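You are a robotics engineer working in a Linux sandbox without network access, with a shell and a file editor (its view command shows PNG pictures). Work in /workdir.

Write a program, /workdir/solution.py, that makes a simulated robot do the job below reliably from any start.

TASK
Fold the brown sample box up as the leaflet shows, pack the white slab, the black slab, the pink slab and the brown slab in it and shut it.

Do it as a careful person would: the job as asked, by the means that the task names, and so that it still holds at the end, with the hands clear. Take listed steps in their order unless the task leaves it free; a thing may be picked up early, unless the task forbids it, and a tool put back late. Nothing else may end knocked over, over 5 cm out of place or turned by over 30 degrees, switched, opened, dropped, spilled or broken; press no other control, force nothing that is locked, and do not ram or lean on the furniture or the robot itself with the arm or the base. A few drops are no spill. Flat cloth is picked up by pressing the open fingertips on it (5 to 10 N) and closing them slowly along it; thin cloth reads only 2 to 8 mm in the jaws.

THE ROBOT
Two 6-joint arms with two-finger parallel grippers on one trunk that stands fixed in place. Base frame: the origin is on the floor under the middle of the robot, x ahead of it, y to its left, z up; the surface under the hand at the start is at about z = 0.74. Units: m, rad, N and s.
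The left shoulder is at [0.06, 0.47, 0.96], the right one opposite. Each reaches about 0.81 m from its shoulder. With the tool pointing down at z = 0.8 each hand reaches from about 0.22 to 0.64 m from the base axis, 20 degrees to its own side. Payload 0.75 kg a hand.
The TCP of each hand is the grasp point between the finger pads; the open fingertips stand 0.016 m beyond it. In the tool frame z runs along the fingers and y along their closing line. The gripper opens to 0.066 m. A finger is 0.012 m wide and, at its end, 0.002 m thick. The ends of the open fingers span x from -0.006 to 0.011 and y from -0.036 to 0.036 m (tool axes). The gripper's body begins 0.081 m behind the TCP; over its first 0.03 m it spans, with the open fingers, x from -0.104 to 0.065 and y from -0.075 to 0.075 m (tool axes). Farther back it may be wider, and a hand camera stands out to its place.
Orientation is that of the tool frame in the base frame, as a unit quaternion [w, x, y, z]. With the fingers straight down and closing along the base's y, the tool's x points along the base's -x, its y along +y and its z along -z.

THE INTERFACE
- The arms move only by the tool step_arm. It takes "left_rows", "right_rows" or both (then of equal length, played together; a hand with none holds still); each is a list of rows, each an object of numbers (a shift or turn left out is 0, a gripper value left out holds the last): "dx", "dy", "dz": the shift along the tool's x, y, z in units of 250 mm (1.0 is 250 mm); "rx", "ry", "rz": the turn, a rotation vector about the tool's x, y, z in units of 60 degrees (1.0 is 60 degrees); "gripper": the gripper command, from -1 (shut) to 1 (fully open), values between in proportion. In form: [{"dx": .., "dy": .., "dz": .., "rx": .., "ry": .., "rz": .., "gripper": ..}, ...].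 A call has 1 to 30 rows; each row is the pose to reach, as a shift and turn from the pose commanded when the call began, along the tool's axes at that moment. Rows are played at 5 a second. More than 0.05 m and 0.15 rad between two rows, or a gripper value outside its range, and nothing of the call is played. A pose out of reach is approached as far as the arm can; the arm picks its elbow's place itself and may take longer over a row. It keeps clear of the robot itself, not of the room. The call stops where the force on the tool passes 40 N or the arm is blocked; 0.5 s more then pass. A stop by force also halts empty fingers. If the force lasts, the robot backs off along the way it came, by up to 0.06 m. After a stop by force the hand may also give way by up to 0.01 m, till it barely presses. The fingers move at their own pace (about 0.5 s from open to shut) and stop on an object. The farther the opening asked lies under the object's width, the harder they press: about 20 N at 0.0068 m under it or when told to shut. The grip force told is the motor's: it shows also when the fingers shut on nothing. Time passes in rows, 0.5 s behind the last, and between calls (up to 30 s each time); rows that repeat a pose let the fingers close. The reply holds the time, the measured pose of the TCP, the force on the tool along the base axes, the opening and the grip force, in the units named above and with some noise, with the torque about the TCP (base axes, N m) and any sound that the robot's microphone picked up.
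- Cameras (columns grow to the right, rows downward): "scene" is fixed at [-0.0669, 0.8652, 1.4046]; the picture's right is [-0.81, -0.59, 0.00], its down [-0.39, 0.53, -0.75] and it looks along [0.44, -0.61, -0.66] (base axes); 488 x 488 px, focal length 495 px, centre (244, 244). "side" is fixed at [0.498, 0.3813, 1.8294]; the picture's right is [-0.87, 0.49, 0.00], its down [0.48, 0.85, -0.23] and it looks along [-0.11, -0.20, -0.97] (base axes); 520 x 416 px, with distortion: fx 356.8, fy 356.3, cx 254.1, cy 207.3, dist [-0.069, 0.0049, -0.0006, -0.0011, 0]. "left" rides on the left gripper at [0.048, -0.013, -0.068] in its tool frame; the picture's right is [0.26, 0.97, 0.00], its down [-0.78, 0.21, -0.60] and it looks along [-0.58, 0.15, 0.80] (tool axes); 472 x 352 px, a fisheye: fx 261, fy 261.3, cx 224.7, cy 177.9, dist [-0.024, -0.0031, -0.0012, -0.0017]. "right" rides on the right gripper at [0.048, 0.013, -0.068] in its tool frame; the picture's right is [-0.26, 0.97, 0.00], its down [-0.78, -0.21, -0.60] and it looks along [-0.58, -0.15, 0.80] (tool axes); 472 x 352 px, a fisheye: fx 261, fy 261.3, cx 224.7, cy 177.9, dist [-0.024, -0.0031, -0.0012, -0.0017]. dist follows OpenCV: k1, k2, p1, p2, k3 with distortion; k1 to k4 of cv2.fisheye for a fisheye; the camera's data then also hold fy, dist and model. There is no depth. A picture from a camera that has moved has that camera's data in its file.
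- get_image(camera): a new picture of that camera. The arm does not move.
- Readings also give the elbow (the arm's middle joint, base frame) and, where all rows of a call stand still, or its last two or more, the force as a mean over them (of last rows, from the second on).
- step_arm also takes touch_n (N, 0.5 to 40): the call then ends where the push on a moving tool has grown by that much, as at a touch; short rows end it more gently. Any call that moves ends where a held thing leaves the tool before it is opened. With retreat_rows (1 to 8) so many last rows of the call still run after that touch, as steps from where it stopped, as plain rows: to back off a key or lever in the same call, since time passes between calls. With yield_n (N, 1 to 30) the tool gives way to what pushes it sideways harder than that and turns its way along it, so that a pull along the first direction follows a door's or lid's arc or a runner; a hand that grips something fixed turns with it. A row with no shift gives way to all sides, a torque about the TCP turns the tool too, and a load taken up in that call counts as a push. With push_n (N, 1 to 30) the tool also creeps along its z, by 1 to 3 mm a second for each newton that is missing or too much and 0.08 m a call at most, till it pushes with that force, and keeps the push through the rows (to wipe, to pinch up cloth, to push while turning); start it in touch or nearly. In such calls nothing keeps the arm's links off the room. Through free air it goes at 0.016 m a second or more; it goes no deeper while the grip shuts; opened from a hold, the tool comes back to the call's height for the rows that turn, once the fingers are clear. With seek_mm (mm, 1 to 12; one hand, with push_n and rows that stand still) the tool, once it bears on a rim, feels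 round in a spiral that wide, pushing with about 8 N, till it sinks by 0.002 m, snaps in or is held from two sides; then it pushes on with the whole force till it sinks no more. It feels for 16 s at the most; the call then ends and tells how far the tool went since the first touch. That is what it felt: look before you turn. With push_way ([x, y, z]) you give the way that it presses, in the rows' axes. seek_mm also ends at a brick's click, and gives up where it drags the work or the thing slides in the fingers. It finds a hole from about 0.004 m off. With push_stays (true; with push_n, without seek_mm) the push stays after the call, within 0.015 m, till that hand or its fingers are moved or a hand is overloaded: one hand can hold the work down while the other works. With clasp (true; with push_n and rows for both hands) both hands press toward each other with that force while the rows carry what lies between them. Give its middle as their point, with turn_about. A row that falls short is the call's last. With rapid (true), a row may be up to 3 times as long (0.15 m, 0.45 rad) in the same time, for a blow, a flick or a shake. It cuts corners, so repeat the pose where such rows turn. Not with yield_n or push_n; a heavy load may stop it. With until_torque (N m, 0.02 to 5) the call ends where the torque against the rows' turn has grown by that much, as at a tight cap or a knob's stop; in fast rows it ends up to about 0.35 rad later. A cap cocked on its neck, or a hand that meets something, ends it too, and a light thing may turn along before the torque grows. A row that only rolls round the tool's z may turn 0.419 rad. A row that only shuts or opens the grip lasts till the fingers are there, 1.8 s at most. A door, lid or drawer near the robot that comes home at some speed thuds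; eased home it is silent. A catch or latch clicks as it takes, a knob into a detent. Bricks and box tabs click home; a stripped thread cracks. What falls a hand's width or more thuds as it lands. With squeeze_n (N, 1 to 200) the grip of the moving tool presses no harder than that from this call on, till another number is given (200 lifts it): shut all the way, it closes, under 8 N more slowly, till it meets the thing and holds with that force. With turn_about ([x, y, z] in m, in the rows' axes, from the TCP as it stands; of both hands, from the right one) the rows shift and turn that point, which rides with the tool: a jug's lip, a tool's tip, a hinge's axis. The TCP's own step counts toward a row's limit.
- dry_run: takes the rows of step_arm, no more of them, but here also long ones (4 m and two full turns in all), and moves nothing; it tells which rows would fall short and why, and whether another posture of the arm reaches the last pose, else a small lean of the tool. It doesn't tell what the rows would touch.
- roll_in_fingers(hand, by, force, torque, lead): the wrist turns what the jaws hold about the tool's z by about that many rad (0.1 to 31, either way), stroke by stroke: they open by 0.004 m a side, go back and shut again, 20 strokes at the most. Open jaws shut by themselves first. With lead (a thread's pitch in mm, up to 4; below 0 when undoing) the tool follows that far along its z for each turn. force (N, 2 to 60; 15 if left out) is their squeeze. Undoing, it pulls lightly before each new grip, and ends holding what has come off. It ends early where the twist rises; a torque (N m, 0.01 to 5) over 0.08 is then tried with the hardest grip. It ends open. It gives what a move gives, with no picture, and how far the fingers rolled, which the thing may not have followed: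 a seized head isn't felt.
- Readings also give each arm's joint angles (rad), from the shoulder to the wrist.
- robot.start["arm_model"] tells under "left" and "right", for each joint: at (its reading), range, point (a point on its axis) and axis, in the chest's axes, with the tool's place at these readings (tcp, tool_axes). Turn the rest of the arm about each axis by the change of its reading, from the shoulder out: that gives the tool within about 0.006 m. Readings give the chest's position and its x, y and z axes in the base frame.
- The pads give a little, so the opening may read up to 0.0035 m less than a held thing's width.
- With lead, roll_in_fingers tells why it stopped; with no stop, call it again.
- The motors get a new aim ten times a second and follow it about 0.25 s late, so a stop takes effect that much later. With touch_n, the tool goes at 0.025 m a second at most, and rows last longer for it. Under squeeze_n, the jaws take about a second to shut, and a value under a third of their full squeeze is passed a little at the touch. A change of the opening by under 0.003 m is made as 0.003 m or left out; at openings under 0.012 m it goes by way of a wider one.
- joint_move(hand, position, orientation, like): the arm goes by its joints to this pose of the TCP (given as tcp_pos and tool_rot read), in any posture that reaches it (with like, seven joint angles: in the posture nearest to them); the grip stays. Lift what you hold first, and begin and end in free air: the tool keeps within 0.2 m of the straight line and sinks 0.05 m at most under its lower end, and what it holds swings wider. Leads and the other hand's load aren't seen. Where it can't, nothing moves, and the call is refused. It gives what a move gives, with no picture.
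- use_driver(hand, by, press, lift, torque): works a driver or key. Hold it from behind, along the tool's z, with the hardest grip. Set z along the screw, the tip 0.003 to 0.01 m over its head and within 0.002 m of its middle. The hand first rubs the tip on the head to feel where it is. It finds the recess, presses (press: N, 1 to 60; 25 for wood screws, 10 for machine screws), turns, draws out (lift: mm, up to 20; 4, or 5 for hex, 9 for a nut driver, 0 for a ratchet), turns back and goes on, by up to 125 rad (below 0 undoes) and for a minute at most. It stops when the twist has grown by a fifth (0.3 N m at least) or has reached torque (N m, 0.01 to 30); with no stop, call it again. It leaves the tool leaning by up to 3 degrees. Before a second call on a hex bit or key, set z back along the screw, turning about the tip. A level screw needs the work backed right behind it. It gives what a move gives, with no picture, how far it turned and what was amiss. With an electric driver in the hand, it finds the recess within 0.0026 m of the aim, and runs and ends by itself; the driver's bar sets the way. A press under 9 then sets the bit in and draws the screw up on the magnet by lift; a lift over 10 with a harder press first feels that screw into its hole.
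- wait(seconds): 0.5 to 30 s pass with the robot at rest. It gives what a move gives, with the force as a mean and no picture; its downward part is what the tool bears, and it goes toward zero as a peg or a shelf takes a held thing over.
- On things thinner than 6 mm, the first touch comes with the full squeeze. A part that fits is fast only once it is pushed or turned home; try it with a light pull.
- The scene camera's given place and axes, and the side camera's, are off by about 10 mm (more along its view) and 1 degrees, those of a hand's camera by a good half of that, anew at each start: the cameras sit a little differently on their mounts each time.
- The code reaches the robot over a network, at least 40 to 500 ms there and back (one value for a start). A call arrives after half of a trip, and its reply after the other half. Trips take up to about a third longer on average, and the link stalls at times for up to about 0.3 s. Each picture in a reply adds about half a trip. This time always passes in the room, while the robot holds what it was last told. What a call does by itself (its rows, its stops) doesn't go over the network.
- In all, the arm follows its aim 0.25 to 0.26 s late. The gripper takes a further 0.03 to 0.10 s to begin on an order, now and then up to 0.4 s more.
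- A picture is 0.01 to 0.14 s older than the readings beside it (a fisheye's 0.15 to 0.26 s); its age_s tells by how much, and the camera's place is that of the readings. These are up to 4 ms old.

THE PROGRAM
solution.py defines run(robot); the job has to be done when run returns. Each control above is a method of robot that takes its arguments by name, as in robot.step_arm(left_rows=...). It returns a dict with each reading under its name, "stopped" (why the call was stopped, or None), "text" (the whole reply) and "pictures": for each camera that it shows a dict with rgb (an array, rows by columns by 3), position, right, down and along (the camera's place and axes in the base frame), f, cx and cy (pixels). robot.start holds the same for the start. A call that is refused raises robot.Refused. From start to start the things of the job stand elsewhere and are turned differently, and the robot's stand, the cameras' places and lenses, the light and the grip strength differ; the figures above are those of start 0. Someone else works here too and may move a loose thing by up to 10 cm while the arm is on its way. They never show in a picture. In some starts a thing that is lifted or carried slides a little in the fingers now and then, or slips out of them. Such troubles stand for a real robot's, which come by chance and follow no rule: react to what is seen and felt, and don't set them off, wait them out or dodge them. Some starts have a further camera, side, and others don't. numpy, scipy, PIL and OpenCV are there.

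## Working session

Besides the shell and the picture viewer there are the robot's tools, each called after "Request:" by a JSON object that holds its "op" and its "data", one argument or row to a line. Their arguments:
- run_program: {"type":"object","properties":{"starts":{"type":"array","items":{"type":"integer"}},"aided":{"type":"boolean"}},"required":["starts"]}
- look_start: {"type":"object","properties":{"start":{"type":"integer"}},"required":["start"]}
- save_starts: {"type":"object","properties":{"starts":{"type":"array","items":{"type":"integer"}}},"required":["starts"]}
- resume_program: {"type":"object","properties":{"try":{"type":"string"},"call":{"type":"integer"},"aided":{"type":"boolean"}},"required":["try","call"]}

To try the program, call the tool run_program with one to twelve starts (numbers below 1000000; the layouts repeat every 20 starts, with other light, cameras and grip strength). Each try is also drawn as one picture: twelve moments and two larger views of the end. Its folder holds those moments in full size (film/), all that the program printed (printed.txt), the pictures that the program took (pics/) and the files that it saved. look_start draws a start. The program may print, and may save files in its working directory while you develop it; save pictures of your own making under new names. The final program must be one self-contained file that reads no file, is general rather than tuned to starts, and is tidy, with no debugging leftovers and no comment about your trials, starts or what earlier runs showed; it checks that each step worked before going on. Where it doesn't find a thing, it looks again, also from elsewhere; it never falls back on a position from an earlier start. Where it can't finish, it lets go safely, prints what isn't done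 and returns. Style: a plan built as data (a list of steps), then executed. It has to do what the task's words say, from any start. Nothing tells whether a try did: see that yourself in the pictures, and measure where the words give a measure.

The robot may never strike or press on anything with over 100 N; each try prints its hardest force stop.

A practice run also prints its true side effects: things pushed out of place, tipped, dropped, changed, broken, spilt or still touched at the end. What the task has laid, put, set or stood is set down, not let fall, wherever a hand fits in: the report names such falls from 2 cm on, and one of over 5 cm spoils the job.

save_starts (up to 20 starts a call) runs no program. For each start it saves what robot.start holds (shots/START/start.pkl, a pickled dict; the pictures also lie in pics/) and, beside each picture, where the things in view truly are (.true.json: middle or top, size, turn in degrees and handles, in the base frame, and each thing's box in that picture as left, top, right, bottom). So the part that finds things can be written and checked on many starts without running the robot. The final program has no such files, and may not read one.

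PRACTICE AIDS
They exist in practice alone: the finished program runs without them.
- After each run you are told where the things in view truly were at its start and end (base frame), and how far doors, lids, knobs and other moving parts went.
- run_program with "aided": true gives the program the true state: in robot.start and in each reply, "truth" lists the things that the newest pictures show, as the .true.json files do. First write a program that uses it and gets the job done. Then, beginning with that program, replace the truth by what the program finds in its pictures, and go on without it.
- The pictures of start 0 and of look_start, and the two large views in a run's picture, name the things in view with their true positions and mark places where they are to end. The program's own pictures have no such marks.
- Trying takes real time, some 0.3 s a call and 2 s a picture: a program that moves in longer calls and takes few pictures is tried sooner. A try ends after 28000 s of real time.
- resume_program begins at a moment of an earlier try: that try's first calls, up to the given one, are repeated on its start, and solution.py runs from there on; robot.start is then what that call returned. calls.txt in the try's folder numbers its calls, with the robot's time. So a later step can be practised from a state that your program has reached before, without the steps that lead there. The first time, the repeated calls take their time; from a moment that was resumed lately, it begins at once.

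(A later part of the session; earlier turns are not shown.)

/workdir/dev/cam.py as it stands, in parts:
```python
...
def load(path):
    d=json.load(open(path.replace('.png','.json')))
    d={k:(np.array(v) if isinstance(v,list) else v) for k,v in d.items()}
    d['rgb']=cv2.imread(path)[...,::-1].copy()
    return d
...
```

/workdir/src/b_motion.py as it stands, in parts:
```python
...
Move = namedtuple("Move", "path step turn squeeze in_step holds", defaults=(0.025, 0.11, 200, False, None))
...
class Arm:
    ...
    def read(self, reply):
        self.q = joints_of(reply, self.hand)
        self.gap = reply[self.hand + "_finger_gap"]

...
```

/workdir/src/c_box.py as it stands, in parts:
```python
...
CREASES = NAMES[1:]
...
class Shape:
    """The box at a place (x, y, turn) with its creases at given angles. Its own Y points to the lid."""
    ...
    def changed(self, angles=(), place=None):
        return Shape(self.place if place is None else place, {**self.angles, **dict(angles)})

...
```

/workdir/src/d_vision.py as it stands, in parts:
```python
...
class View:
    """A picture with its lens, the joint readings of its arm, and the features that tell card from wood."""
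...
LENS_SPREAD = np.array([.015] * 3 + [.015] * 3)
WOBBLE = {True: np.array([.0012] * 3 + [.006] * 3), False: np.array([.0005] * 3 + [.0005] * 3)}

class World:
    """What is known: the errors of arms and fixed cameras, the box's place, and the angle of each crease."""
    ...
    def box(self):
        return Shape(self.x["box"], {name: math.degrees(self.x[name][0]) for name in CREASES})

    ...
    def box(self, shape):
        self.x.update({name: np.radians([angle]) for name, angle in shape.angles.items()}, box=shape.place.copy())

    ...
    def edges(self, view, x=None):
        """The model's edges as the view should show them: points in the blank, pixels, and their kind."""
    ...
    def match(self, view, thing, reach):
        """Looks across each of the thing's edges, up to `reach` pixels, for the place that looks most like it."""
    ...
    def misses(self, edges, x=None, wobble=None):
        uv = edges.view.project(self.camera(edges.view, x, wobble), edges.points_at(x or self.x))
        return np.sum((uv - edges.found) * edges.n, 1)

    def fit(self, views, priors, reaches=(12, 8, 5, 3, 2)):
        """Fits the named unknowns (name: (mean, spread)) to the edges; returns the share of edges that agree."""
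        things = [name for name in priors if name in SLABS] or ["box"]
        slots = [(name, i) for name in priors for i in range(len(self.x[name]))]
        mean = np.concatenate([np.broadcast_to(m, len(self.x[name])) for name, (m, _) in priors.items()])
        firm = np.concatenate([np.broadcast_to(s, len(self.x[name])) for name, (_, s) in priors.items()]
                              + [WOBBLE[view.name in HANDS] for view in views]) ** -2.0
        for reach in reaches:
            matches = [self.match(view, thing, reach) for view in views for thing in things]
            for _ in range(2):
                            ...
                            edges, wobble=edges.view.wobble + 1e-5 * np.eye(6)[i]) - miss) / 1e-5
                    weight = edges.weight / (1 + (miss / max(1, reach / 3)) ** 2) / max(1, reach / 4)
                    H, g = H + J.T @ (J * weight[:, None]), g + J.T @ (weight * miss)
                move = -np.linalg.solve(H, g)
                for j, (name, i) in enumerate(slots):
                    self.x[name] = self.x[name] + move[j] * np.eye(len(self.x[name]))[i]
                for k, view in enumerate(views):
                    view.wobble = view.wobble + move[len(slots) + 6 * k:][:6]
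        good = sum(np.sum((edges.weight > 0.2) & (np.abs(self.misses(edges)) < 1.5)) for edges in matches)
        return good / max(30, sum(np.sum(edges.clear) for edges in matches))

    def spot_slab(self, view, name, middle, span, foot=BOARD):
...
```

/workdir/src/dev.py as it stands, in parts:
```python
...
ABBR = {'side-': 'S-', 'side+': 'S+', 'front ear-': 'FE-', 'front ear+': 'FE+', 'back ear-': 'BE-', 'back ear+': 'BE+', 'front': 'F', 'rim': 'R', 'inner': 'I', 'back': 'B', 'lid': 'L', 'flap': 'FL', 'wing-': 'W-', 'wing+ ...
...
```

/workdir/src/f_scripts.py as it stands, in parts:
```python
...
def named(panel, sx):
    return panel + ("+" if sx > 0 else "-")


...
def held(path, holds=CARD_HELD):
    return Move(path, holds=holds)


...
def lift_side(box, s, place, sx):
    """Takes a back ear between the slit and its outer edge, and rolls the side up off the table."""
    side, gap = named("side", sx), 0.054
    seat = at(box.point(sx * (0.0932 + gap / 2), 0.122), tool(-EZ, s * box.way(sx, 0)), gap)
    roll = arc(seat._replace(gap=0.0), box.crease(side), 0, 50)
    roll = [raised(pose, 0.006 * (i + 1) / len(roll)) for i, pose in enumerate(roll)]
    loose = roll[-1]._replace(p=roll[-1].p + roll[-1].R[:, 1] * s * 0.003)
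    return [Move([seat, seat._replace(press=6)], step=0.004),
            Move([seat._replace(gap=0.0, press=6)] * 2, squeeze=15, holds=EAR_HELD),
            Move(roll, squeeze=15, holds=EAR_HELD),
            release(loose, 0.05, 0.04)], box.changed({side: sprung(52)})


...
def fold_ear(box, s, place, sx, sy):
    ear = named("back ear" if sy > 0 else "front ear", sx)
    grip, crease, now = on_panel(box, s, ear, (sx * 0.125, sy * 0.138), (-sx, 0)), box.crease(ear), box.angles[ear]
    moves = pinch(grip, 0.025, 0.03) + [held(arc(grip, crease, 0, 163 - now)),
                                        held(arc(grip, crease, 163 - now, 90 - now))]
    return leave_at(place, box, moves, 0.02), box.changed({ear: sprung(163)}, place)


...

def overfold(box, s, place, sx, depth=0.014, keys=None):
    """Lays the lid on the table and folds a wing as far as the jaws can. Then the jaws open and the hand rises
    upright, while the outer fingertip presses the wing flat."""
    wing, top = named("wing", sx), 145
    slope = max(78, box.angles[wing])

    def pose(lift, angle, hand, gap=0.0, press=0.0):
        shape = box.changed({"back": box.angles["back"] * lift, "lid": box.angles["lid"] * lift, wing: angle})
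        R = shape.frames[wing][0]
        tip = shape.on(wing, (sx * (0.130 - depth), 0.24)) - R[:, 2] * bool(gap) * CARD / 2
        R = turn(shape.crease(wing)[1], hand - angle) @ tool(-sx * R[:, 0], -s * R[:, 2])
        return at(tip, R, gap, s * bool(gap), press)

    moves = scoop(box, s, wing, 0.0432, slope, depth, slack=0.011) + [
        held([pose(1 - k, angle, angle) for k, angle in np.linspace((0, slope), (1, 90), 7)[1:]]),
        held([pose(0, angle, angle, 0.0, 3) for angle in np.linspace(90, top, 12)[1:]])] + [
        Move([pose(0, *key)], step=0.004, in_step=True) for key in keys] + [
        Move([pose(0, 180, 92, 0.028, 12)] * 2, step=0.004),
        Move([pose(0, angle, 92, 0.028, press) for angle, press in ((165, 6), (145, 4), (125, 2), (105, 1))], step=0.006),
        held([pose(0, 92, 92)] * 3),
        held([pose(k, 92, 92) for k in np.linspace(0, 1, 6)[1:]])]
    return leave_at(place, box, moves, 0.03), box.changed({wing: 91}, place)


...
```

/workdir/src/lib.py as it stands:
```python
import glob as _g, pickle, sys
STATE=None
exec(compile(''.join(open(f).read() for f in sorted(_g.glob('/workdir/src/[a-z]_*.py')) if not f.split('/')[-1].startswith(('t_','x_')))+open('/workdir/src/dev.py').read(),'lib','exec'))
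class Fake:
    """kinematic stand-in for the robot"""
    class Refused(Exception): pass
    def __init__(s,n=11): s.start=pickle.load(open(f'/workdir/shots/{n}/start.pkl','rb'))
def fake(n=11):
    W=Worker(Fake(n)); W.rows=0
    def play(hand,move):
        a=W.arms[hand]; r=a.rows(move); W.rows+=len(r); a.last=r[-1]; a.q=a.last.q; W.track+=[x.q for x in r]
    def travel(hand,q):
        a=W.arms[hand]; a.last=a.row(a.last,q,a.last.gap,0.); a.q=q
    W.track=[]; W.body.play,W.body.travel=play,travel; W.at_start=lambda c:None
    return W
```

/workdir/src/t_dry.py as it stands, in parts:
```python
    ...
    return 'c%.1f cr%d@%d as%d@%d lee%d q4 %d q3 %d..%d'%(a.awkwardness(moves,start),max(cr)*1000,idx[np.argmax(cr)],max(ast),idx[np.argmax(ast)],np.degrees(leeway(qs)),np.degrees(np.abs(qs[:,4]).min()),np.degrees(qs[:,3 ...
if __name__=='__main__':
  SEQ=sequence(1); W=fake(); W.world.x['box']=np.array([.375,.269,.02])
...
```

```bash
cd /workdir/src && python3 - <<'E'
s=open('f_scripts.py').read()
s=s.replace('def overfold(box, s, place, sx, depth=0.014, keys=None):','def overfold(box, s, place, sx):')
s=s.replace('''    wing, top = named("wing", sx), 145
    slope = max(78, box.angles[wing])
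''','''    wing, depth = named("wing", sx), 0.014
    slope = max(78, box.angles[wing])
''')
s=s.replace('''        held([pose(0, angle, angle, 0.0, 3) for angle in np.linspace(90, top, 12)[1:]])] + [
        Move([pose(0, *key)], step=0.004, in_step=True) for key in keys] + [
''','''        held([pose(0, angle, angle, 0.0, 3) for angle in np.linspace(90, 145, 12)[1:]]),
        Move([pose(0, 158, 141, 0.012, 9)], step=0.004, in_step=True),
        Move([pose(0, 163, 115, 0.018, 9)], step=0.004, in_step=True),
        Move([pose(0, 170, 92, 0.028, 9)], step=0.004, in_step=True),
''').replace("pose(0, 180, 92, 0.028, 12)","pose(0, 180, 92, 0.028, 10)")
open('f_scripts.py','w').write(s)
E
grep -n "heard\|^[a-z]" ../runs/036_start11/printed.txt ../runs/037_start11/printed.txt ../runs/034_start11/printed.txt | cut -c9-170 | head -40; cat > /tmp/t.py <<'E'
import sys; sys.path.insert(0,'/workdir/src')
from lib import *
import glob
for d in sorted(glob.glob('/workdir/runs/0[34]*')):
    out=[]
    for f in sorted(glob.glob(d+'/views_*.pkl')):
        v=pickle.load(open(f,'rb')); out.append('%s%d'%(v['tag'][:2] if v['tag']=='standoff' else v['tag']+':',len(v['views'])))
    if out: print(d[-11:],' '.join(out))
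E
python3 /tmp/t.py
```

```text
036_start11/printed.txt:6:back q0.88 d[-0.7  0.5 -0.1] | box 365,434 y-1 L=12 
036_start11/printed.txt:13:back q0.86 d[ 0.7  1.2 -0.3] | box 389,230 y1 
036_start11/printed.txt:18:press q0.90 d[ 0.4  1.  -0.7] | box 388,230 y1 
036_start11/printed.txt:19:lw+1 q0.89 d[ 0.8  1.8 -0.3] | box 424,225 y-1 W+=44 
036_start11/printed.txt:20:lw-1 q0.89 d[ 1.   1.8 -0.6] | box 381,221 y-1 W-=44 
036_start11/printed.txt:33:flap q0.89 d[ 0.5  2.5 -0.6] | box 420,221 y-1 
036_start11/printed.txt:46:wing-1 q0.87 d[ 0.8  2.1 -0.2] | box 393,224 y1 
036_start11/printed.txt:51:wing+1 q0.86 d[1.4 1.7 0.1] | box 390,222 y3 
036_start11/printed.txt:64:wing+1 q0.87 d[0.3 2.1 0.1] | box 390,223 y0 
037_start11/printed.txt:21:back q0.86 d[-0.5  1.3 -0.1] | box 386,228 y0 
034_start11/printed.txt:7:pitch q0.90 d[-0.2  0.7 -0.1] | box 345,364 y7 
034_start11/printed.txt:14:front q0.87 d[-0.8  1.5 -0. ] | box 359,357 y-2 
034_start11/printed.txt:15:rim q0.90 d[ 0.2  0.6 -0.5] | box 356,363 y-1 S+=74 R=44 
034_start11/printed.txt:27:  . e[1 1 2] F[11 -7  8] g9.4 | box 357,365 y-1 F=90 R=79 I=101 heard: click, click
034_start11/printed.txt:30:inner q0.85 d[-0.6  1.7 -0.2] | box 357,365 y-1 
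034_start11/printed.txt:31:press q0.85 d[-0.7  1.2 -0.4] | box 356,367 y-1 R=85 I=94 
034_start11/printed.txt:32:press q0.85 d[-0.1  1.3 -0.5] | box 355,368 y-1 R=89 I=90 
034_start11/printed.txt:34:back q0.86 d[ 0.4  1.1 -0.5] | box 365,393 y0 BE+=83 R=76 I=103 B=18 L=10 
034_start11/printed.txt:36:lw+1 q0.84 d[-0.   2.1 -0.4] | box 365,393 y0 
034_start11/printed.txt:38:lw+1 q0.82 d[ 0.5  1.8 -0.3] | box 365,393 y0 
034_start11/printed.txt:40:lw+1 q0.82 d[ 0.   1.7 -0.3] | box 365,393 y0 
030_start11 lift+1:4 lift+1:4 lift+1:4
031_start11 lift-1:4 lift-1:4 lift-1:4
032_start11 lift-1:4 lift-1:4 lift-1:4
033_start11 lift+1:4 st1 side+1:4 lift-1:4 lift-1:4 st1 side-1:4 st1 side-1:4 st1 ear-1-1:4 st1 ear-1+1:4 st1 ear+1-1:4 st1 ear+1+1:4 st1 front:4 st1 front:4 st1 front:4
034_start11 st1 pitch:4 st1 front:4 st1 rim:4 st1 inner:4 st1 press:4 st1 press:4 st1 back:4 lw+1:4 lw+1:4 lw+1:4
035_start11 st1 back:2 back:2 back:2
036_start11 st1 back:4 st1 back:4 st1 press:4 st1 lw+1:4 st1 lw-1:4 st1 flap:4 st1 wing-1:4 st1 wing+1:4 st1 wing+1:4
037_start11 st1 back:1
038_start11 slabs:6 pick:1 pack:1 pick:1 pack:1 pick:1 pack:1 pick:1 pack:1 packed:4 st1 shut:4
039_start11 st1 flap:4 st1 wing-1:4 st1 wing-1:4 st1 wing-1:4
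040_start11 st1 wing-1:4 st1 wing+1:4 st1 wing+1:4 st1 wing+1:4
041_start11 st1 wing+1:4 st1 wing+1:4 st1 wing+1:4
042_start11 st1 wing+1:4 st1 wing+1:4 st1 wing+1:4
044_start11 flap:4 shut:2 shut:2 shut:2
047_start11 wing:2 wing:2 wing:2 wing:2 wing:2 wing:2 wing:2 wing:2
```

```bash
cd /workdir/src && python3 - <<'E'
s=open('d_vision.py').read()
s=s.replace('''WOBBLE = {True''','''# How far the pictures bear a model out: the weight of the evidence, and the share of its edges that are found.
Fit = namedtuple("Fit", "score share")
WOBBLE = {True''')
s=s.replace('''        """Fits the named unknowns (name: (mean, spread)) to the edges; returns the share of edges that agree."""''','''        """Fits the named unknowns (name: (mean, spread)) to the edges in the views."""''')
s=s.replace('''        good = sum(np.sum((edges.weight > 0.2) & (np.abs(self.misses(edges)) < 1.5)) for edges in matches)
        return good / max(30, sum(np.sum(edges.clear) for edges in matches))
''','''        return self.tally(matches)

    def tally(self, matches, within=1.5):
        good = sum(np.sum((edges.weight > 0.2) & (np.abs(self.misses(edges)) < within)) for edges in matches)
        seen = sum(np.sum(edges.clear) for edges in matches)
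        return Fit(good - 1.3 * (seen - good), good / max(30, seen))

    def settle(self, views, guesses, loose):
        """Finds the box's shape, starting from the guesses; the loose creases may be far from any of them."""
        def refined(shape, reaches):
            self.box = shape
            for view in views:
                view.wobble = np.zeros(6)
            priors = {name: (self.x[name].copy(), 0.15 if name in loose else 0.05 if shape.angles[name] > 5 else 0.01)
                      for name in CREASES}
            return self.fit(views, dict(priors, box=(shape.place, (0.01, 0.01, 0.05))), reaches), self.box

        def evidence(shape):
            self.box = shape
            return self.tally([self.match(view, "box", 3) for view in views], 2.5).score

        def best(results):
            return max(results, key=lambda result: result[0])

        shape = refined(best(refined(guess, (16, 10, 6, 3, 2)) for guess in guesses)[1], (3, 2))[1]
        swung = shape
        for name in loose:
            swung = max((swung.changed({name: angle}) for angle in np.arange(0, 106, 3.0)), key=evidence)
        fit, self.box = best([refined(shape, (3, 2)), refined(swung, (6, 3, 2))])
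        return fit
''')
open('d_vision.py','w').write(s)
E
cat > t_sur.py <<'E'
from lib import *
import glob
from multiprocessing import Pool
ACT={'pitch':{'front':(0,23)},'front':{'front':(20,44)},'rim':{'front':(40,46),'rim':(0,37),'inner':(0,0)},'inner':{'front':(46,90),'rim':(40,76),'inner':(0,103)},'back':{'back':(0,23),'lid':(0,10)},'flap':{'flap':(0,52)},'press':{},'packed':{}}
for m,sx in (('+',1),('-',-1)):
    ACT['lift%+d'%sx]={'side'+m:(0,22)}; ACT['side%+d'%sx]={'side'+m:(22,71)}; ACT['lw%+d'%sx]={'wing'+m:(0,44)}; ACT['wing%+d'%sx]={'wing'+m:(44,91)}
    ACT['ear%+d-1'%sx]={'front ear'+m:(0,83)}; ACT['ear%+d+1'%sx]={'back ear'+m:(0,83)}
def load(f):
    d=pickle.load(open(f,'rb')); w=World(); w.x.update({k:v.copy() for k,v in d['x'].items()}); w.mount=d['mount']
    return d,w,[View(n,l,j) for n,l,j in d['views']]
def one(f):
    d,w,V=load(f)
    if d['tag'] not in ACT or len(V)!=4: return
    rng=np.random.default_rng(0); T=Shape(*d['true']); act=ACT[d['tag']]; out=[]
    for pair in ((0,2),(1,3),(0,1),(2,3)):
        t=time.time(); place=T.place+rng.normal(size=3)*[.005,.005,.03]
        g=[T.changed({k:v[i] for k,v in act.items()},place) for i in (1,0)]
        fit=w.settle([V[i] for i in pair],g,list(act)); b=w.box
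        k=max(CREASES,key=lambda k:abs(b.angles[k]-T.angles[k]))
        out.append('q%.2f %s%+.0f d%.0f'%(fit.share,ABBR[k],b.angles[k]-T.angles[k],1000*np.linalg.norm((b.place-T.place)[:2])))
    return '%s %-8s %s | %s %.1fs'%(f[8:11],d['tag'],[round(T.angles[k]) for k in act],' | '.join(out),time.time()-t)
if __name__=='__main__':
    for r in Pool(2).map(one,sorted(glob.glob('../runs/03[3469]*/views_*.pkl'))):
        if r: print(r)
E
OMP_NUM_THREADS=1 python3 t_sur.py
```

```text
033 lift+1   [20] | q0.83 S++1 d1 | q0.86 S+-1 d1 | q0.79 S++3 d1 | q0.89 S+-1 d1 1.3s
033 side+1   [72] | q0.84 S++2 d0 | q0.85 W+-1 d2 | q0.80 S++2 d2 | q0.87 S++1 d1 1.2s
033 lift-1   [1] | q0.85 S-+2 d1 | q0.84 S++1 d1 | q0.78 S++2 d2 | q0.90 S++2 d0 1.2s
033 lift-1   [20] | q0.82 S++2 d1 | q0.85 S++2 d1 | q0.76 FE++1 d2 | q0.89 S++2 d1 1.3s
033 side-1   [20] | q0.79 S++2 d1 | q0.84 S++2 d1 | q0.77 S++2 d2 | q0.89 S++2 d1 1.3s
033 side-1   [73] | q0.85 S++2 d1 | q0.89 S++1 d1 | q0.83 S++1 d1 | q0.90 S++1 d0 1.3s
033 ear-1-1  [81] | q0.71 FE-+4 d6 | q0.86 FE--22 d0 | q0.77 S++2 d2 | q0.89 FE-+8 d1 1.3s
033 ear-1+1  [81] | q0.82 BE--5 d2 | q0.88 BE-+3 d2 | q0.78 BE-+4 d3 | q0.91 BE-+3 d2 1.3s
033 ear+1-1  [78] | q0.75 BE-+5 d4 | q0.86 S++2 d2 | q0.82 S++2 d2 | q0.88 FE-+4 d2 1.2s
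033 ear+1+1  [78] | q0.83 BE+-2 d0 | q0.89 FE-+3 d1 | q0.81 BE+-7 d1 | q0.90 BE++4 d1 1.3s
033 front    [0] | q0.86 BE-+7 d0 | q0.84 BE-+2 d3 | q0.84 BE-+2 d1 | q0.79 BE-+4 d5 1.3s
033 front    [0] | q0.85 FE++5 d1 | q0.88 BE-+3 d2 | q0.79 BE-+2 d4 | q0.87 FE++6 d1 1.3s
033 front    [0] | q0.81 FE++4 d1 | q0.87 FE++3 d1 | q0.77 S-+6 d2 | q0.88 FE++6 d2 1.2s
034 pitch    [19] | q0.89 F-2 d2 | q0.89 FE++4 d0 | q0.89 FE++3 d2 | q0.91 FE-+4 d0 1.2s
034 front    [38] | q0.80 FE-+4 d5 | q0.89 FE--3 d1 | q0.88 BE-+3 d2 | q0.85 BE-+5 d3 1.2s
034 rim      [39, 44, 0] | q0.86 R+5 d2 | q0.89 I-19 d0 | q0.85 S-+10 d2 | q0.81 I-13 d3 2.4s
034 inner    [90, 79, 100] | q0.85 I-39 d4 | q0.81 R-38 d3 | q0.90 I+11 d2 | q0.87 R+44 d3 2.3s
034 press    [] | q0.87 R-7 d2 | q0.85 R-6 d3 | q0.90 R-13 d2 | q0.85 F-7 d2 0.7s
034 press    [] | q0.89 F+5 d2 | q0.81 FE-+5 d1 | q0.88 R-10 d0 | q0.85 FE++7 d1 0.6s
034 back     [18, 10] | q0.86 R-11 d1 | q0.86 R-6 d2 | q0.83 R-19 d3 | q0.90 R-5 d2 1.9s
034 lw+1     [1] | q0.85 R-9 d3 | q0.81 R-12 d3 | q0.81 R-10 d5 | q0.84 R-12 d2 1.3s
034 lw+1     [1] | q0.84 R-9 d2 | q0.79 R-13 d3 | q0.81 R-9 d4 | q0.85 R-12 d2 1.3s
034 lw+1     [1] | q0.84 R-9 d3 | q0.79 R-15 d3 | q0.80 R-11 d4 | q0.84 R-12 d1 1.2s
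036 back     [7, 12] | q0.89 R-10 d3 | q0.80 R-7 d4 | q0.86 R-24 d4 | q0.88 FE--3 d3 1.9s
036 back     [23, 11] | q0.84 R-8 d2 | q0.85 FE+-6 d2 | q0.81 R-10 d3 | q0.89 I+6 d2 1.8s
036 press    [] | q0.87 R-6 d4 | q0.93 R-5 d1 | q0.92 FE+-10 d2 | q0.89 FE-+6 d2 0.7s
036 lw+1     [44] | q0.91 R-8 d3 | q0.85 FE--4 d3 | q0.88 R-6 d4 | q0.90 W++6 d3 1.2s
036 lw-1     [44] | q0.90 R-8 d2 | q0.89 S--5 d3 | q0.88 R-6 d3 | q0.91 W++6 d4 1.2s
036 flap     [86] | q0.92 R-8 d3 | q0.88 R-4 d3 | q0.88 R-6 d5 | q0.91 W++6 d3 1.2s
036 wing-1   [91] | q0.82 W++7 d3 | q0.90 FE--8 d3 | q0.84 W-+8 d4 | q0.89 W-+11 d4 1.2s
036 wing+1   [44] | q0.86 R-7 d2 | q0.87 R-6 d3 | q0.87 R-8 d4 | q0.89 L-5 d6 1.2s
036 wing+1   [92] | q0.88 R-8 d3 | q0.90 FE--5 d3 | q0.86 R-7 d4 | q0.89 BE+-5 d4 1.3s
039 flap     [50] | q0.86 R-8 d4 | q0.90 W++6 d5 | q0.87 R-9 d4 | q0.89 W++5 d4 1.3s
039 wing-1   [48] | q0.87 W+-5 d3 | q0.89 FE+-5 d5 | q0.87 BE--5 d4 | q0.90 F-6 d3 1.2s
039 wing-1   [48] | q0.89 R-4 d2 | q0.92 R-7 d4 | q0.91 R-4 d4 | q0.90 R-7 d1 1.2s
039 wing-1   [48] | q0.87 R-4 d1 | q0.91 FE+-8 d4 | q0.87 W+-4 d4 | q0.91 F-6 d1 1.2s
```

```bash
cd /workdir; ls; wc -l src/*.py
```

```text
__pycache__
dev
pics
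runs
shots
solution.py
src
start0
  130 src/a_kin.py
   12 src/b.py
  220 src/b_motion.py
  147 src/c_box.py
  321 src/d_vision.py
   66 src/dev.py
  308 src/f_scripts.py
  211 src/g_work.py
   15 src/lib.py
   25 src/t_all.py
   12 src/t_col.py
   20 src/t_dry.py
    6 src/t_first.py
    8 src/t_jump.py
   20 src/t_pick.py
   18 src/t_slab.py
   24 src/t_sur.py
   76 src/x_exp.py
   50 src/x_run.py
   12 src/x_seq.py
 1701 total
```

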